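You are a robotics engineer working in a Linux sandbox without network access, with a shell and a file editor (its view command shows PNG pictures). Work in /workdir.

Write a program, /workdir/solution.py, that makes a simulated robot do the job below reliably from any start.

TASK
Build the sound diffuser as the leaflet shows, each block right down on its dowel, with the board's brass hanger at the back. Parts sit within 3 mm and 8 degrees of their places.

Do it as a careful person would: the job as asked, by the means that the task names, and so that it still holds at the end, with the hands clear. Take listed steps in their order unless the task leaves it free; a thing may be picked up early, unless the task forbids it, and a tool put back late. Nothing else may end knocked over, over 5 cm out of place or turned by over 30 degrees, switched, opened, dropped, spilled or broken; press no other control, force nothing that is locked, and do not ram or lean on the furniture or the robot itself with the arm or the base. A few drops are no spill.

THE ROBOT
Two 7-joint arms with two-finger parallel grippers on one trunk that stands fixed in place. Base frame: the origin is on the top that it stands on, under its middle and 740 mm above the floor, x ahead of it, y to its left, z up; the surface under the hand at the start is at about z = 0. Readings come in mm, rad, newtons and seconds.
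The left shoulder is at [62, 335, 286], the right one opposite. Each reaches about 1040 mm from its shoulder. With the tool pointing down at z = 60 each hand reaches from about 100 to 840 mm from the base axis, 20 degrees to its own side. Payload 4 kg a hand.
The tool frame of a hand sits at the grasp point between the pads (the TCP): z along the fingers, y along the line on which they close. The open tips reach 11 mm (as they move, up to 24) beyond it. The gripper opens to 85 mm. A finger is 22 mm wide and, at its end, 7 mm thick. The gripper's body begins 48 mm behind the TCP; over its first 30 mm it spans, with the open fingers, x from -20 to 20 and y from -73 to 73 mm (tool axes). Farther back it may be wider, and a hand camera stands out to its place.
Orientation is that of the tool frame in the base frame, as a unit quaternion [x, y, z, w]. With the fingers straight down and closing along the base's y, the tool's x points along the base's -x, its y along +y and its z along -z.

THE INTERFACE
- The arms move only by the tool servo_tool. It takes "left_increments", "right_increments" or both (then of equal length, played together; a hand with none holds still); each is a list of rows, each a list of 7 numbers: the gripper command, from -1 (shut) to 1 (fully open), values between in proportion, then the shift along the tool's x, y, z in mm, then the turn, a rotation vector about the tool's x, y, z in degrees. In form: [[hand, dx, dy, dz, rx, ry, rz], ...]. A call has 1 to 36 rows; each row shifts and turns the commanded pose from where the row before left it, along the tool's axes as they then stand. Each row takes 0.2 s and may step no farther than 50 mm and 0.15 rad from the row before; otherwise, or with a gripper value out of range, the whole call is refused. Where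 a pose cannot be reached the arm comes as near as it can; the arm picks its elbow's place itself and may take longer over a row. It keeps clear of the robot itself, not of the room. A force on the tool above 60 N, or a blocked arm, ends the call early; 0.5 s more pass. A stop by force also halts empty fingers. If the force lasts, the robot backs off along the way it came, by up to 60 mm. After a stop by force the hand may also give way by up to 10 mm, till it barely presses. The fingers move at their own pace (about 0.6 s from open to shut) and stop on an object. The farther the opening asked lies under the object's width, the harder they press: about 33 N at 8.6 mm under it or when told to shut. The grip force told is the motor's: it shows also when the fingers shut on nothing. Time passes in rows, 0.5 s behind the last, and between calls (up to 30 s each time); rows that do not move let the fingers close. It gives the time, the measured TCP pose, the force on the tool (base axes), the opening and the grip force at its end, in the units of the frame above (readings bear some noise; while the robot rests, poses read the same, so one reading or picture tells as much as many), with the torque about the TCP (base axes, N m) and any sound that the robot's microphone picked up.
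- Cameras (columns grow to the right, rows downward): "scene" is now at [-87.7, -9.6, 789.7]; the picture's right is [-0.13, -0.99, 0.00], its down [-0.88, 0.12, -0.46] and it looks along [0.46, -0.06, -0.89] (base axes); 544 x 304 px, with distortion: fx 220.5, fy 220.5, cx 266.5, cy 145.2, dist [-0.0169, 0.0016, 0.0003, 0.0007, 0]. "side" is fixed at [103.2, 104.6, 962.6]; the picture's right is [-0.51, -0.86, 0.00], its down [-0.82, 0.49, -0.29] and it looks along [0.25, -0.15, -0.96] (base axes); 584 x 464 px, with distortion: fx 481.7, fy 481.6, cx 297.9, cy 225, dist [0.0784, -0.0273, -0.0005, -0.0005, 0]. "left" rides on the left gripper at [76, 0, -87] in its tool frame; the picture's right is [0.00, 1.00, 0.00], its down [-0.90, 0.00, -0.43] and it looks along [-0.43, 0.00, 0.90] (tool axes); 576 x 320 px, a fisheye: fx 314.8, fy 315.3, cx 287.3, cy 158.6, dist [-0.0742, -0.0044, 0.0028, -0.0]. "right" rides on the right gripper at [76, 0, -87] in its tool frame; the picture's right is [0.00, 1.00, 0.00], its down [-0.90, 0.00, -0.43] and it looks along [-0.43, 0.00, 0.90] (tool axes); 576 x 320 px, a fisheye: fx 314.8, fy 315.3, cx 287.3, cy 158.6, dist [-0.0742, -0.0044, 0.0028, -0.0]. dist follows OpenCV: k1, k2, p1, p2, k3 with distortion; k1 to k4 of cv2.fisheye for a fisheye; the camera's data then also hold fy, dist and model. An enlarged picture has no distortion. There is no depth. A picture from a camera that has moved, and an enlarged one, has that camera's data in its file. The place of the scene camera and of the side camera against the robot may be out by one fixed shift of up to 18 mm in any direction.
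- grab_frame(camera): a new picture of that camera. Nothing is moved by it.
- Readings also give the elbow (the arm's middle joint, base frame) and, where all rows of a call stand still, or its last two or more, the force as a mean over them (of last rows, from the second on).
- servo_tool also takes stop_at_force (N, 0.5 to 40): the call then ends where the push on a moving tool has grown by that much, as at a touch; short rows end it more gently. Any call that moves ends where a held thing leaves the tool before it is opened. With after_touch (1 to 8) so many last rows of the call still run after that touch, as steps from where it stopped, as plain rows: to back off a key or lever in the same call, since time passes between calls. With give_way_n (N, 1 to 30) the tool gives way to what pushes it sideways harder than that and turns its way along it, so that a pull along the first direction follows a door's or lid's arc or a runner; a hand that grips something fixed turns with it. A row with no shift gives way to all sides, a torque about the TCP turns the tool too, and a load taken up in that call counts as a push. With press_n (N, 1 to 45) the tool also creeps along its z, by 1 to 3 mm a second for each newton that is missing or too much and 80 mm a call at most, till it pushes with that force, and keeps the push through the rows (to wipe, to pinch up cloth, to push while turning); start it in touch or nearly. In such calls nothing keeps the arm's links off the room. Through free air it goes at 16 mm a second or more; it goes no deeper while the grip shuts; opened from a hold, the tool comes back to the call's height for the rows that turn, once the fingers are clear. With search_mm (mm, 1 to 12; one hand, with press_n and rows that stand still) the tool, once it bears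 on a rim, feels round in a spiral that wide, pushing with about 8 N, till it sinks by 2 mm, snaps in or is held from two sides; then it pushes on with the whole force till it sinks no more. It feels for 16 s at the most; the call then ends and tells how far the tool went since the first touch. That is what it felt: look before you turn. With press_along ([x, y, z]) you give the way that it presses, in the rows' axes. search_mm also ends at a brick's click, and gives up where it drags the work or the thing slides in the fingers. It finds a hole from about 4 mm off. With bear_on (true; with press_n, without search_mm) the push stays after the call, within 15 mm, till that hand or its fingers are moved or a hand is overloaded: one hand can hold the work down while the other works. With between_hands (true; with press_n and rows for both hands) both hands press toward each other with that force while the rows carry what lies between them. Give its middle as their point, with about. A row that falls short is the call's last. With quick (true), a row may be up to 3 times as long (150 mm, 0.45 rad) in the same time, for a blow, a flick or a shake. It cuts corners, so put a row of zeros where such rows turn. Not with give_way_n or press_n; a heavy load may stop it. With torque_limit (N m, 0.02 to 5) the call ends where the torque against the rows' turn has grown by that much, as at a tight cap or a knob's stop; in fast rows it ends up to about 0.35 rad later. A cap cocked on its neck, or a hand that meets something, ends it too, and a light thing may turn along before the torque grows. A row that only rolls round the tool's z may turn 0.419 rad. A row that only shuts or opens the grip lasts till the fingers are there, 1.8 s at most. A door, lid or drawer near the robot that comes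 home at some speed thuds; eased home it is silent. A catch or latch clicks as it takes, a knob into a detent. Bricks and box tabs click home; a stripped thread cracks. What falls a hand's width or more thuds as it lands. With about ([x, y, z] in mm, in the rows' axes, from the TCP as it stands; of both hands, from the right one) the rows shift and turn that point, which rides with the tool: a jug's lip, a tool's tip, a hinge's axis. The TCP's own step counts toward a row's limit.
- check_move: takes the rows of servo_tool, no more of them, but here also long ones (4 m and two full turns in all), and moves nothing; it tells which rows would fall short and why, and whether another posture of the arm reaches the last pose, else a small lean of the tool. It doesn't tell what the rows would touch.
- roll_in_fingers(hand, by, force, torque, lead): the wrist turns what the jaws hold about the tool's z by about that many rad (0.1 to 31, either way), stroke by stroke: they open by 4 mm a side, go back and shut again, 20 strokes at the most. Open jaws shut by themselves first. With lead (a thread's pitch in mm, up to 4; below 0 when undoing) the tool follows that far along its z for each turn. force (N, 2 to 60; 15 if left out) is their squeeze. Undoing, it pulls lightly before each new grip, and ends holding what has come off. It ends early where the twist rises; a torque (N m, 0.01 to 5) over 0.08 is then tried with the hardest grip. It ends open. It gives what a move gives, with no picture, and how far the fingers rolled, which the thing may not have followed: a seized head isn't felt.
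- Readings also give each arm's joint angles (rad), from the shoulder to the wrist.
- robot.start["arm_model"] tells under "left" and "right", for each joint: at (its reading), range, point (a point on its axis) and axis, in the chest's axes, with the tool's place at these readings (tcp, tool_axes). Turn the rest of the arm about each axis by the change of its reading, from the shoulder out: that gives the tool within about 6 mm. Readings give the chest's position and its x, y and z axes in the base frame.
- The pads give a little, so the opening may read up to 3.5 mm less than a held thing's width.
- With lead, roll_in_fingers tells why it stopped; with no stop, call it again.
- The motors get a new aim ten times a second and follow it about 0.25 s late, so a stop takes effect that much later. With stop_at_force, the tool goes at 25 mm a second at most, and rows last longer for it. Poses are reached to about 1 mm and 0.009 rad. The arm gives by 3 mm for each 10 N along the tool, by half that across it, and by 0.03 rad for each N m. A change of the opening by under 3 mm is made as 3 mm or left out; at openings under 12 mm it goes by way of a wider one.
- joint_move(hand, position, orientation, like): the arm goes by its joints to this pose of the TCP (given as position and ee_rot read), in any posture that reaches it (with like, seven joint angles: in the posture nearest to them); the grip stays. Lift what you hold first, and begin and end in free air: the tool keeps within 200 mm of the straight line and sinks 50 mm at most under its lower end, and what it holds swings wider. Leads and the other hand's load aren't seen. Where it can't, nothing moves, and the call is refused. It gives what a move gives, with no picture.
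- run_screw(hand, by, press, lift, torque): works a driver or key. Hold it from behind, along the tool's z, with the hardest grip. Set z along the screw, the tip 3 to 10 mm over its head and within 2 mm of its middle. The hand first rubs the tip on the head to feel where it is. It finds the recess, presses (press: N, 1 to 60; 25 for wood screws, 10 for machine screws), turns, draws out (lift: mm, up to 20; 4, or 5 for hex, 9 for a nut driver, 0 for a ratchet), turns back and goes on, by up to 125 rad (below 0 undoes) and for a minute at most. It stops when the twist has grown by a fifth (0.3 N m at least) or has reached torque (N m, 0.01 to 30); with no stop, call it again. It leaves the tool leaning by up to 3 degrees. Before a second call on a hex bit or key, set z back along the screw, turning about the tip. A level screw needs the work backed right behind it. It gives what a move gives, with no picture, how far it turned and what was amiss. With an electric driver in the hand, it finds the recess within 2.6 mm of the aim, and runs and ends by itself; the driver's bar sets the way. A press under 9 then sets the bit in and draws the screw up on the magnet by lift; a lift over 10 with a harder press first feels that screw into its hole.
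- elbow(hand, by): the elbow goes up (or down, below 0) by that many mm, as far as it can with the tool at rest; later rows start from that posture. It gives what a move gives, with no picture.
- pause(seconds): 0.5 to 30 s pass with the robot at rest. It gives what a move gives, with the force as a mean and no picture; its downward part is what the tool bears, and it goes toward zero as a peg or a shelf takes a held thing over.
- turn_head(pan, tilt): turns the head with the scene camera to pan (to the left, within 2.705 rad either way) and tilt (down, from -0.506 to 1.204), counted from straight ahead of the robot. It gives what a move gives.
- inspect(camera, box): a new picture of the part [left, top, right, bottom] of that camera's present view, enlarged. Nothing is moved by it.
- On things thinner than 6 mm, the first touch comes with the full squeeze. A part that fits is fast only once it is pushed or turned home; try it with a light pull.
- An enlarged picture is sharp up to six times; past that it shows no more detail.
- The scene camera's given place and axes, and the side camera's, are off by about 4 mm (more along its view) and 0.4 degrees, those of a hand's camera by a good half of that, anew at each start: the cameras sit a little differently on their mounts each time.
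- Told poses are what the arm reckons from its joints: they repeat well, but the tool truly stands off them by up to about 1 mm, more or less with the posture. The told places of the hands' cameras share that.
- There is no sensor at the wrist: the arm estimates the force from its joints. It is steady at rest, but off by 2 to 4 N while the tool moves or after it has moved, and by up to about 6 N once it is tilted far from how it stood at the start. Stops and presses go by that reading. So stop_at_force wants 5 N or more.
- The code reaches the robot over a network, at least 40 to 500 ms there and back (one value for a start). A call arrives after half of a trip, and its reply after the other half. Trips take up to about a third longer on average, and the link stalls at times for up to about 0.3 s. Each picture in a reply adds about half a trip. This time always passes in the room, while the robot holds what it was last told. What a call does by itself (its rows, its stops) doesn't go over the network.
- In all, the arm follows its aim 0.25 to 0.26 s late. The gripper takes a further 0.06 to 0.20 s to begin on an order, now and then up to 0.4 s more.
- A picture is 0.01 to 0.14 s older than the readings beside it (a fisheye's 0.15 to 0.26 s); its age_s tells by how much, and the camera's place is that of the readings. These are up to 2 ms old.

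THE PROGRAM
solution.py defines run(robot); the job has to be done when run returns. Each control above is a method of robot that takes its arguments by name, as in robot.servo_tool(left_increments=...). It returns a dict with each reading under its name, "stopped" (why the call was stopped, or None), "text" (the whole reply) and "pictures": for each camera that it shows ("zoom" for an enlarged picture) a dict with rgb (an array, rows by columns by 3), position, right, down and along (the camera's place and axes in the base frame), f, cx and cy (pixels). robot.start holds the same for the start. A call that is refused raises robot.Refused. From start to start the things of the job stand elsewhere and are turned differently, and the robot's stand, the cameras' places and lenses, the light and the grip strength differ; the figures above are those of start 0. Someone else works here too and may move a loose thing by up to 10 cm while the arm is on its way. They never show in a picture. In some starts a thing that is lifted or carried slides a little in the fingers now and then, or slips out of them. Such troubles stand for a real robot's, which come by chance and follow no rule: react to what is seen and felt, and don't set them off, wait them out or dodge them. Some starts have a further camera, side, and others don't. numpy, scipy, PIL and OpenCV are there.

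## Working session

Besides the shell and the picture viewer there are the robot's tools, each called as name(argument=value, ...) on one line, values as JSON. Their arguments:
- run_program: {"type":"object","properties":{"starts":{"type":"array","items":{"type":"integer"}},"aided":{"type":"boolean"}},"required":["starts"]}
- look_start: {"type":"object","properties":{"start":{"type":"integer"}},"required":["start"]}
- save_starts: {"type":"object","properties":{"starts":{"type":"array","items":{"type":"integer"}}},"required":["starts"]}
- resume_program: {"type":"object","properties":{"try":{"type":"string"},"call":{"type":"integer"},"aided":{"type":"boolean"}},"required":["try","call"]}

Start 0 reads:
time_s: 0.0
left_position: [456.7, 54.7, 246.5]
left_ee_rot: [0.0, 1.0, 0.0, 0.0]
left_ft_force: [0.0, 0.0, 0.0]
left_torque: [0.0, 0.0, 0.0]
left_opening: 85.1
left_finger_force: 0.1
left_joint angles: [0.396, 0.487, -0.328, 1.447, 0.161, 1.236, 2.4]
left_elbow: [242.2, 260.1, 659.1]
right_position: [433.7, -326.3, 240.5]
right_ee_rot: [-0.001, 1.0, 0.001, 0.0]
right_ft_force: [0.0, 0.0, 0.0]
right_torque: [0.0, 0.0, 0.0]
right_opening: 85.1
right_finger_force: 0.1
right_joint angles: [0.963, 0.469, 1.37, 1.854, -0.49, 1.229, -2.58]
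right_elbow: [180.0, -175.2, 658.0]
chest position: [0.1, -0.0, 285.7]
chest axes: [[1.0, 0.0004, 0.0], [-0.0004, 1.0, 0.0], [0.0, 0.0, 1.0]]
head pan, tilt: [-0.131, 1.087]
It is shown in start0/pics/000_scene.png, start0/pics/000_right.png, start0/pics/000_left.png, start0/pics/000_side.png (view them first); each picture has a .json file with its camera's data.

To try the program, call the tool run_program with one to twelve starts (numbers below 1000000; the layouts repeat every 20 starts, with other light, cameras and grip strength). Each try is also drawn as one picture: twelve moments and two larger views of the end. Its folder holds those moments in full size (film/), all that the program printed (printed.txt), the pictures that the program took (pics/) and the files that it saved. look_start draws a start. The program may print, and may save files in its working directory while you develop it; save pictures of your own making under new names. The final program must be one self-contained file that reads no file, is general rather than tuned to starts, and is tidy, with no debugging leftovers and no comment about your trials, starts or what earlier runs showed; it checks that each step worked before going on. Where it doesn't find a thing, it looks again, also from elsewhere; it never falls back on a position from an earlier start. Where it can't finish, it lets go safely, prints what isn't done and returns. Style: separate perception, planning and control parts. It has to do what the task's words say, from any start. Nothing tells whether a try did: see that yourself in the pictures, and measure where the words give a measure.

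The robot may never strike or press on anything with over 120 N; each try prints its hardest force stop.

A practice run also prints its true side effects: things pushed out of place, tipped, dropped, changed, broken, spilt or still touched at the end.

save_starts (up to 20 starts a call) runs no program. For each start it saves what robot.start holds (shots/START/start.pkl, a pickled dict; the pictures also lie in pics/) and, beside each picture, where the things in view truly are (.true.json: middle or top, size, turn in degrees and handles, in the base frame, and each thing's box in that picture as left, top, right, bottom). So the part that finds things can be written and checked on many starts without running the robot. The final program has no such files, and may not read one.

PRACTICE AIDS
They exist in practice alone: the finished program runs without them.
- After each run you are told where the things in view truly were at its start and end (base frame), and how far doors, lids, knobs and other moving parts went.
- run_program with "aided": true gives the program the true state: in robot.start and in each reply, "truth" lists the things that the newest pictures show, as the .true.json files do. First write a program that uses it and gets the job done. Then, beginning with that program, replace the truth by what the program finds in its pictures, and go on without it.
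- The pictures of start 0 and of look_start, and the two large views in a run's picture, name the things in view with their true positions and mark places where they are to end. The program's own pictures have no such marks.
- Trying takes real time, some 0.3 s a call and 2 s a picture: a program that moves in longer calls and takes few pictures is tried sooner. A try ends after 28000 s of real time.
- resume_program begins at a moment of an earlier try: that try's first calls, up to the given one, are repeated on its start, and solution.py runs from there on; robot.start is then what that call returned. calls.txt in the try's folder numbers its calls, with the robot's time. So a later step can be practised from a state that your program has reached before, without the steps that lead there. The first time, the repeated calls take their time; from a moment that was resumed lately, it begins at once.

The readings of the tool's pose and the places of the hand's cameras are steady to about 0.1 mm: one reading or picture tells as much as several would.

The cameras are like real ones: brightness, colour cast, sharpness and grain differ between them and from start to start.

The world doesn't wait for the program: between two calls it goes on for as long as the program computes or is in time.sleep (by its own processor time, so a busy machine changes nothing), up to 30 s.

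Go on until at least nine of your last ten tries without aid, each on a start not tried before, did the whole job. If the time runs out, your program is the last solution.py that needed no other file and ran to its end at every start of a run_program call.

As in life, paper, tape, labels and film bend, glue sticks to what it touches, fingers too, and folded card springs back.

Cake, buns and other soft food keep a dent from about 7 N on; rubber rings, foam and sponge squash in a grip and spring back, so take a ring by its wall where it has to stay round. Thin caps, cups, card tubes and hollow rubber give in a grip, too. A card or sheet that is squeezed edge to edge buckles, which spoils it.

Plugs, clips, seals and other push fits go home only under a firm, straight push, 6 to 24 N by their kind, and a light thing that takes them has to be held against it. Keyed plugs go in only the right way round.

```bash
cd /workdir; ls -laR . | head -50; cat start0/pics/*.json; nproc; python -c "import cv2, scipy, numpy; print(cv2.__version__, scipy.__version__, numpy.__version__)"
```

```text
.:
total 16
drwxr-xr-x  4 agent agent 4096 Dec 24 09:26 .
drwxr-xr-x 22 root  root  4096 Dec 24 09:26 ..
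drwxr-xr-x  2 agent agent 4096 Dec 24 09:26 pics
drwxr-xr-x  3 agent agent 4096 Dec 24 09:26 start0

./pics:
total 8
drwxr-xr-x 2 agent agent 4096 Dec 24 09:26 .
drwxr-xr-x 4 agent agent 4096 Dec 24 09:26 ..

./start0:
total 12
drwxr-xr-x 3 agent agent 4096 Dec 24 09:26 .
drwxr-xr-x 4 agent agent 4096 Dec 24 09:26 ..
drwxr-xr-x 2 agent agent 4096 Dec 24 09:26 pics

./start0/pics:
total 1152
drwxr-xr-x 2 agent agent   4096 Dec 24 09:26 .
drwxr-xr-x 3 agent agent   4096 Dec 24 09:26 ..
-rw-r--r-- 1 agent agent    265 Jan  1  1970 000_left.json
-rw-r--r-- 1 agent agent 277761 Jan  1  1970 000_left.png
-rw-r--r-- 1 agent agent    268 Jan  1  1970 000_right.json
-rw-r--r-- 1 agent agent 284689 Jan  1  1970 000_right.png
-rw-r--r-- 1 agent agent    272 Jan  1  1970 000_scene.json
-rw-r--r-- 1 agent agent 226109 Jan  1  1970 000_scene.png
-rw-r--r-- 1 agent agent    275 Jan  1  1970 000_side.json
-rw-r--r-- 1 agent agent 358749 Jan  1  1970 000_side.png
{"position": [381.0, 54.0, 334.6], "right": [-0.0011, 1.0, -0.0017], "down": [0.9024, 0.0017, 0.431], "along": [0.431, -0.001, -0.9024], "f": 314.8, "cx": 287.3, "cy": 158.6, "fy": 315.3, "dist": [-0.0742, -0.0044, 0.0028, -0.0], "model": "fisheye", "age_s": 0.217}{"position": [357.6, -326.6, 327.6], "right": [-0.0021, 1.0, -0.0001], "down": [0.9022, 0.002, 0.4313], "along": [0.4313, 0.0008, -0.9022], "f": 314.8, "cx": 287.3, "cy": 158.6, "fy": 315.3, "dist": [-0.0742, -0.0044, 0.0028, -0.0], "model": "fisheye", "age_s": 0.241}{"position": [-87.7, -9.6, 789.7], "right": [-0.1301, -0.9915, 0.0], "down": [-0.8778, 0.1152, -0.4649], "along": [0.461, -0.0605, -0.8853], "f": 220.5, "cx": 266.5, "cy": 145.2, "fy": 220.5, "dist": [-0.0169, 0.0016, 0.0003, 0.0007, 0], "model": "radial", "age_s": 0.129}{"position": [103.2, 104.6, 962.6],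 "right": [-0.5081, -0.8613, 0.0], "down": [-0.825, 0.4867, -0.2872], "along": [0.2474, -0.1459, -0.9579], "f": 481.7, "cx": 297.9, "cy": 225.0, "fy": 481.6, "dist": [0.0784, -0.0273, -0.0005, -0.0005, 0], "model": "radial", "age_s": 0.124}2
4.12.0 1.16.1 2.3.5
```

View /workdir/start0/pics/000_scene.png

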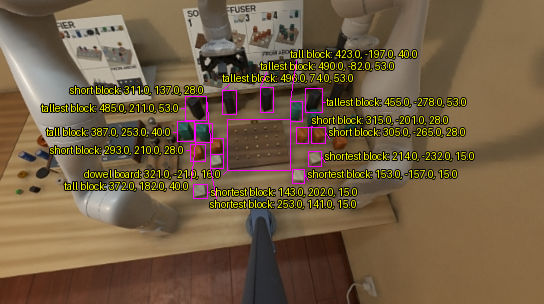

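View /workdir/start0/pics/000_right.png

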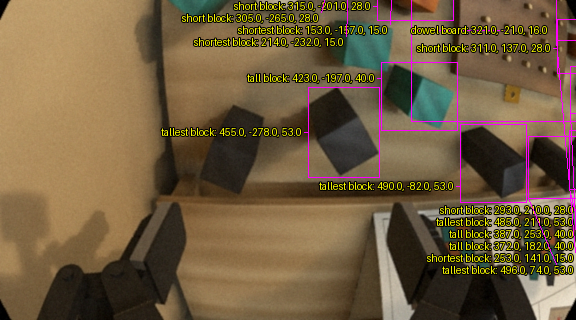

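View /workdir/start0/pics/000_left.png

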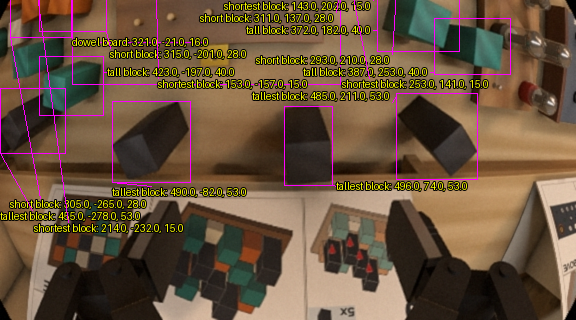

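View /workdir/start0/pics/000_side.png

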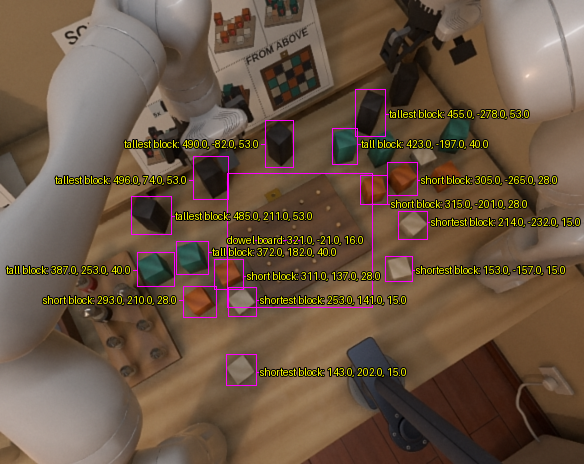

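save_starts(starts=[0,1,2,3,4,5,6,7,8,9,10,11,12,13,14,15,16,17,18,19])

```text
shots/0: start.pkl, pics/000_scene.true.json, pics/000_right.true.json, pics/000_left.true.json, pics/000_side.true.json
shots/1: start.pkl, pics/000_scene.true.json, pics/000_right.true.json, pics/000_left.true.json, pics/000_side.true.json
shots/2: start.pkl, pics/000_scene.true.json, pics/000_right.true.json, pics/000_left.true.json, pics/000_side.true.json
shots/3: start.pkl, pics/000_scene.true.json, pics/000_right.true.json, pics/000_left.true.json, pics/000_side.true.json
shots/4: start.pkl, pics/000_scene.true.json, pics/000_right.true.json, pics/000_left.true.json, pics/000_side.true.json
shots/5: start.pkl, pics/000_scene.true.json, pics/000_right.true.json, pics/000_left.true.json, pics/000_side.true.json
shots/6: start.pkl, pics/000_scene.true.json, pics/000_right.true.json, pics/000_left.true.json, pics/000_side.true.json
shots/7: start.pkl, pics/000_scene.true.json, pics/000_right.true.json, pics/000_left.true.json, pics/000_side.true.json
shots/8: start.pkl, pics/000_scene.true.json, pics/000_right.true.json, pics/000_left.true.json, pics/000_side.true.json
shots/9: start.pkl, pics/000_scene.true.json, pics/000_right.true.json, pics/000_left.true.json, pics/000_side.true.json
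shots/10: start.pkl, pics/000_scene.true.json, pics/000_right.true.json, pics/000_left.true.json, pics/000_side.true.json
shots/11: start.pkl, pics/000_scene.true.json, pics/000_right.true.json, pics/000_left.true.json, pics/000_side.true.json
shots/12: start.pkl, pics/000_scene.true.json, pics/000_right.true.json, pics/000_left.true.json, pics/000_side.true.json
shots/13: start.pkl, pics/000_scene.true.json, pics/000_right.true.json, pics/000_left.true.json, pics/000_side.true.json
shots/14: start.pkl, pics/000_scene.true.json, pics/000_right.true.json, pics/000_left.true.json, pics/000_side.true.json
shots/15: start.pkl, pics/000_scene.true.json, pics/000_right.true.json, pics/000_left.true.json, pics/000_side.true.json
shots/16: start.pkl, pics/000_scene.true.json, pics/000_right.true.json, pics/000_left.true.json, pics/000_side.true.json
shots/17: start.pkl, pics/000_scene.true.json, pics/000_right.true.json, pics/000_left.true.json, pics/000_side.true.json
shots/18: start.pkl, pics/000_scene.true.json, pics/000_right.true.json, pics/000_left.true.json, pics/000_side.true.json
shots/19: start.pkl, pics/000_scene.true.json, pics/000_right.true.json, pics/000_left.true.json, pics/000_side.true.json
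```

```bash
cd /workdir; ls shots/0 shots/0/pics shots/1/pics; cat shots/0/pics/000_scene.true.json; echo; python -c "
import pickle
d=pickle.load(open('shots/0/start.pkl','rb'))
for k,v in d.items():
    if k=='pictures':
        for c,p in v.items():
            print(c,{a:(b if a!='rgb' else b.shape) for a,b in p.items()})
    else: print(k,repr(v))
"
```

```text
shots/0:
pics
start.pkl

shots/0/pics:
000_left.json
000_left.png
000_left.true.json
000_right.json
000_right.png
000_right.true.json
000_scene.json
000_scene.png
000_scene.true.json
000_side.json
000_side.png
000_side.true.json

shots/1/pics:
000_left.json
000_left.png
000_left.true.json
000_right.json
000_right.png
000_right.true.json
000_scene.json
000_scene.png
000_scene.true.json
000_side.json
000_side.png
000_side.true.json
{"time_s": 0.0, "things": [{"name": "dowel board", "centre": [321.0, -21.0, 16.0], "size": [230.0, 215.0, 31.0], "yaw": -91.0, "tilt": 0, "foot_top_z": [0.0, 31.0], "box": [227, 119, 290, 170]}, {"name": "short block", "centre": [293.0, 210.0, 28.0], "size": [38.0, 38.0, 55.0], "yaw": 94.0, "tilt": 0, "foot_top_z": [0.0, 55.0], "box": [190, 144, 205, 161]}, {"name": "tallest block", "centre": [485.0, 211.0, 53.0], "size": [38.0, 38.0, 105.0], "yaw": 135.0, "tilt": 0, "foot_top_z": [0.0, 105.0], "box": [185, 96, 206, 120]}, {"name": "shortest block", "centre": [143.0, 202.0, 15.0], "size": [38.0, 38.0, 30.0], "yaw": 96.0, "tilt": 0, "foot_top_z": [0.0, 30.0], "box": [193, 184, 207, 198]}, {"name": "tall block", "centre": [387.0, 253.0, 40.0], "size": [38.0, 38.0, 80.0], "yaw": 89.0, "tilt": 0, "foot_top_z": [0.0, 80.0], "box": [177, 121, 194, 141]}, {"name": "short block", "centre": [311.0, 137.0, 28.0], "size": [38.0, 38.0, 55.0], "yaw": 87.0, "tilt": 0, "foot_top_z": [0.0, 55.0],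 "box": [210, 138, 223, 154]}, {"name": "tall block", "centre": [372.0, 182.0, 40.0], "size": [38.0, 38.0, 80.0], "yaw": 77.0, "tilt": 0, "foot_top_z": [0.0, 80.0], "box": [195, 123, 212, 142]}, {"name": "shortest block", "centre": [253.0, 141.0, 15.0], "size": [38.0, 38.0, 30.0], "yaw": 98.0, "tilt": 0, "foot_top_z": [0.0, 30.0], "box": [210, 154, 223, 168]}, {"name": "tallest block", "centre": [496.0, 74.0, 53.0], "size": [38.0, 38.0, 105.0], "yaw": 94.0, "tilt": 0, "foot_top_z": [0.0, 105.0], "box": [222, 90, 236, 114]}, {"name": "short block", "centre": [315.0, -201.0, 28.0], "size": [38.0, 38.0, 55.0], "yaw": 72.0, "tilt": 0, "foot_top_z": [0.0, 55.0], "box": [296, 127, 308, 143]}, {"name": "tallest block", "centre": [490.0, -82.0, 53.0], "size": [38.0, 38.0, 105.0], "yaw": 106.0, "tilt": 0, "foot_top_z": [0.0, 105.0], "box": [260, 87, 273, 112]}, {"name": "shortest block", "centre": [153.0, -157.0, 15.0], "size": [38.0, 38.0, 30.0], "yaw": 72.0, "tilt": 0, "foot_top_z": [0.0, 30.0], "box": [292, 169, 304, 183]}, {"name": "tall block", "centre": [423.0, -197.0, 40.0], "size": [38.0, 38.0, 80.0], "yaw": 74.0, "tilt": 0, "foot_top_z": [0.0, 80.0], "box": [290, 101, 302, 121]}, {"name": "short block", "centre": [305.0, -265.0, 28.0], "size": [38.0, 38.0, 55.0], "yaw": 91.0, "tilt": 0, "foot_top_z": [0.0, 55.0], "box": [311, 127, 325, 143]}, {"name": "tallest block", "centre": [455.0, -278.0, 53.0], "size": [38.0, 38.0, 105.0], "yaw": 124.0, "tilt": 0, "foot_top_z": [0.0, 105.0], "box": [305, 88, 322, 112]}, {"name": "shortest block", "centre": [214.0, -232.0, 15.0], "size": [38.0, 38.0, 30.0], "yaw": 100.0, "tilt": 0, "foot_top_z": [0.0, 30.0], "box": [308, 151, 321, 166]}]}
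stopped None
text 'time_s: 0.0\nleft_position: [456.7, 54.7, 246.5]\nleft_ee_rot: [0.0, 1.0, 0.0, 0.0]\nleft_ft_force: [0.0, 0.0, 0.0]\nleft_torque: [0.0, 0.0, 0.0]\nleft_opening: 85.1\nleft_finger_force: 0.1\nleft_joint angles: [0.396, 0.487, -0.328, 1.447, 0.161, 1.236, 2.4]\nleft_elbow: [242.2, 260.1, 659.1]\nright_position: [433.7, -326.3, 240.5]\nright_ee_rot: [-0.001, 1.0, 0.001, 0.0]\nright_ft_force: [0.0, 0.0, 0.0]\nright_torque: [0.0, 0.0, 0.0]\nright_opening: 85.1\nright_finger_force: 0.1\nright_joint angles: [0.963, 0.469, 1.37, 1.854, -0.49, 1.229, -2.58]\nright_elbow: [180.0, -175.2, 658.0]\nchest position: [0.1, -0.0, 285.7]\nchest axes: [[1.0, 0.0004, 0.0], [-0.0004, 1.0, 0.0], [0.0, 0.0, 1.0]]\nhead pan, tilt: [-0.131, 1.087]'
time_s 0.0
left_position [456.7, 54.7, 246.5]
left_ee_rot [0.0, 1.0, 0.0, 0.0]
left_ft_force [0.0, 0.0, 0.0]
left_torque [0.0, 0.0, 0.0]
left_opening 85.1
left_finger_force 0.1
left_joint angles [0.396, 0.487, -0.328, 1.447, 0.161, 1.236, 2.4]
left_elbow [242.2, 260.1, 659.1]
right_position [433.7, -326.3, 240.5]
right_ee_rot [-0.001, 1.0, 0.001, 0.0]
right_ft_force [0.0, 0.0, 0.0]
right_torque [0.0, 0.0, 0.0]
right_opening 85.1
right_finger_force 0.1
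right_joint angles [0.963, 0.469, 1.37, 1.854, -0.49, 1.229, -2.58]
right_elbow [180.0, -175.2, 658.0]
chest position [0.1, -0.0, 285.7]
chest axes [[1.0, 0.0004, 0.0], [-0.0004, 1.0, 0.0], [0.0, 0.0, 1.0]]
head pan, tilt [-0.131, 1.087]
scene {'position': array([-87.7,  -9.6, 789.7]), 'right': array([-0.1301, -0.9915,  0.    ]), 'down': array([-0.8778,  0.1152, -0.4649]), 'along': array([ 0.461 , -0.0605, -0.8853]), 'f': 220.5, 'cx': 266.5, 'cy': 145.2, 'fy': 220.5, 'dist': array([-0.0169,  0.0016,  0.0003,  0.0007,  0.    ]), 'model': 'radial', 'age_s': 0.129, 'rgb': (304, 544, 3)}
right {'position': array([ 357.6, -326.6,  327.6]), 'right': array([-2.1e-03,  1.0e+00, -1.0e-04]), 'down': array([0.9022, 0.002 , 0.4313]), 'along': array([ 4.313e-01,  8.000e-04, -9.022e-01]), 'f': 314.8, 'cx': 287.3, 'cy': 158.6, 'fy': 315.3, 'dist': array([-0.0742, -0.0044,  0.0028, -0.    ]), 'model': 'fisheye', 'age_s': 0.241, 'rgb': (320, 576, 3)}
left {'position': array([381. ,  54. , 334.6]), 'right': array([-0.0011,  1.    , -0.0017]), 'down': array([0.9024, 0.0017, 0.431 ]), 'along': array([ 0.431 , -0.001 , -0.9024]), 'f': 314.8, 'cx': 287.3, 'cy': 158.6, 'fy': 315.3, 'dist': array([-0.0742, -0.0044,  0.0028, -0.    ]), 'model': 'fisheye', 'age_s': 0.217, 'rgb': (320, 576, 3)}
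side {'position': array([103.2, 104.6, 962.6]), 'right': array([-0.5081, -0.8613,  0.    ]), 'down': array([-0.825 ,  0.4867, -0.2872]), 'along': array([ 0.2474, -0.1459, -0.9579]), 'f': 481.7, 'cx': 297.9, 'cy': 225.0, 'fy': 481.6, 'dist': array([ 0.0784, -0.0273, -0.0005, -0.0005,  0.    ]), 'model': 'radial', 'age_s': 0.124, 'rgb': (464, 584, 3)}
arm_model {'left': {'at': [0.39584, 0.48677, -0.32899, 1.44601, 0.16057, 1.23534, 2.39948], 'range': [[-3.05433, 3.05433], [-2.19911, 2.19911], [-3.05433, 3.05433], [0.03491, 2.53073], [-3.05433, 3.05433], [-2.04204, 2.04204], [-3.05433, 3.05433]], 'point': [[60.0, 330.0, -128.3], [62.1, 335.0, 0.0], [155.3, 302.9, 186.0], [242.1, 260.1, 372.9], [383.2, 122.2, 305.2], [456.8, 54.5, 270.3], [456.6, 54.4, 102.9]], 'axis': [[0.0, 0.0, -1.0], [0.3855, 0.9227, 0.0], [0.4316, -0.1803, 0.8838], [0.6283, 0.7632, -0.1511], [0.6959, -0.6382, -0.3293], [0.6758, 0.7371, -0.0001], [-0.0001, 0.0, -1.0]], 'slides': [False, False, False, False, False, False, False], 'tcp': [456.6, 54.4, -39.2], 'tool_axes': [[-1.0, -0.0001, 0.0001], [-0.0001, 1.0, 0.0], [-0.0001, 0.0, -1.0]]}, 'right': {'at': [0.96325, 0.46897, 1.36991, 1.85389, -0.49096, 1.22906, -2.57977], 'range': [[-3.05433, 3.05433], [-2.19911, 2.19911], [-3.05433, 3.05433], [0.03491, 2.53073], [-3.05433, 3.05433], [-2.04204, 2.04204], [-3.05433, 3.05433]], 'point': [[60.0, -330.0, -128.3], [64.4, -333.1, 0.0], [123.9, -258.6, 187.7], [180.3, -175.3, 372.6], [348.8, -274.3, 299.8], [433.4, -327.1, 264.2], [433.6, -326.7, 96.7]], 'axis': [[0.0, 0.0, 1.0], [-0.821, 0.5709, 0.0], [-0.258, -0.371, -0.8921], [0.3351, 0.8316, -0.4428], [-0.7981, 0.5004, 0.3357], [0.5316, 0.847, 0.0014], [-0.0002, -0.0016, 1.0]], 'slides': [False, False, False, False, False, False, False], 'tcp': [433.6, -326.5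, -45.3], 'tool_axes': [[-1.0, -0.0012, -0.0002], [-0.0012, 1.0, 0.0016], [0.0002, 0.0016, -1.0]]}}
```

```bash
cd /workdir; mkdir -p v; python -c "
import pickle,cv2,numpy as np
for g in range(5):
    ims=[]
    for s in range(4*g,4*g+4):
        d=pickle.load(open(f'shots/{s}/start.pkl','rb'))
        print(s,list(d['pictures']),d['head pan, tilt'] if 'head pan, tilt' in d else None, d['left_position'],d['right_position'],d['pictures']['scene']['position'],d['pictures']['scene']['f'])
        im=d['pictures']['scene']['rgb'][:,:,::-1]
        im=cv2.resize(im,(1088,608),interpolation=cv2.INTER_CUBIC)
        cv2.putText(im,str(s),(10,590),0,1,(0,255,255),2)
        ims.append(im)
    cv2.imwrite(f'v/sc{g}.png',np.vstack([np.hstack(ims[:2]),np.hstack(ims[2:])]))
"
```

```text
0 ['scene', 'right', 'left', 'side'] [-0.131, 1.087] [456.7, 54.7, 246.5] [433.7, -326.3, 240.5] [-87.7  -9.6 789.7] 220.5
1 ['scene', 'right', 'left', 'side'] [-0.442, 1.201] [446.4, 111.0, 272.9] [428.1, -335.3, 311.9] [-103.1  -27.   782.1] 197.2
2 ['scene', 'right', 'left', 'side'] [-0.471, 1.044] [376.1, -3.1, 263.0] [460.9, -522.9, 256.2] [-91.8 -34.8 793. ] 214.7
3 ['scene', 'right', 'left', 'side'] [-0.016, 1.075] [443.8, 119.3, 251.1] [359.0, -287.5, 336.3] [-86.   -1.2 790.7] 230.8
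4 ['scene', 'right', 'left', 'side'] [0.077, 1.127] [535.7, 89.3, 260.7] [529.7, -359.8, 265.6] [-90.8   5.3 786.9] 209.5
5 ['scene', 'right', 'left', 'side'] [-0.305, 1.065] [456.9, 52.8, 273.3] [429.3, -333.0, 288.9] [-88.7 -22.5 791.4] 220.2
6 ['scene', 'right', 'left', 'side'] [-0.677, 1.11] [539.0, -68.4, 288.0] [409.9, -474.3, 256.1] [-104.7  -44.5  788. ] 199.6
7 ['scene', 'right', 'left', 'side'] [-0.15, 1.086] [539.3, 65.8, 337.1] [465.1, -420.4, 259.6] [-87.7 -10.9 789.8] 254.1
8 ['scene', 'right', 'left', 'side'] [-0.161, 1.1] [375.9, 4.9, 272.3] [449.1, -390.2, 295.5] [-89.1 -11.5 788.8] 251.5
9 ['scene', 'right', 'left', 'side'] [-0.379, 1.061] [542.1, 25.9, 326.9] [443.4, -443.1, 240.2] [-90.2 -27.7 791.6] 250.6
10 ['scene', 'right', 'left', 'side'] [-0.527, 0.997] [369.2, -72.2, 327.9] [434.7, -613.9, 261.8] [-90.6 -40.4 796.6] 216.0
11 ['scene', 'right', 'left', 'side'] [-0.564, 1.159] [374.3, -37.0, 270.1] [482.8, -478.2, 260.8] [-103.7  -35.6  784.6] 260.4
12 ['scene', 'right', 'left', 'side'] [-0.403, 1.075] [583.9, 82.4, 250.0] [465.9, -280.6, 326.5] [-91.9 -29.  790.6] 198.8
13 ['scene', 'right', 'left', 'side'] [-0.367, 1.028] [456.6, 55.2, 261.2] [460.9, -288.3, 293.0] [-87.3 -27.9 794.3] 216.0
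14 ['scene', 'right', 'left', 'side'] [-0.283, 1.058] [540.0, 60.4, 314.6] [395.3, -235.0, 318.8] [-87.6 -21.1 791.9] 230.9
15 ['scene', 'right', 'left', 'side'] [-0.045, 1.073] [541.7, 41.7, 316.8] [384.4, -252.3, 324.4] [-86.   -3.4 790.7] 260.0
16 ['scene', 'right', 'left', 'side'] [-0.281, 1.014] [540.0, 61.1, 283.3] [486.8, -394.5, 245.4] [-84.2 -21.9 795.2] 266.9
17 ['scene', 'right', 'left', 'side'] [0.072, 1.201] [445.2, 115.8, 282.6] [396.1, -234.3, 346.6] [-97.3   4.6 782. ] 259.8
18 ['scene', 'right', 'left', 'side'] [-0.443, 1.002] [454.5, 70.8, 268.2] [496.0, -383.4, 326.3] [-87.7 -34.4 796.2] 199.4
19 ['scene', 'right', 'left', 'side'] [-0.335, 1.114] [543.2, -20.3, 342.5] [445.5, -441.1, 330.8] [-93.3 -23.2 787.9] 254.5
```

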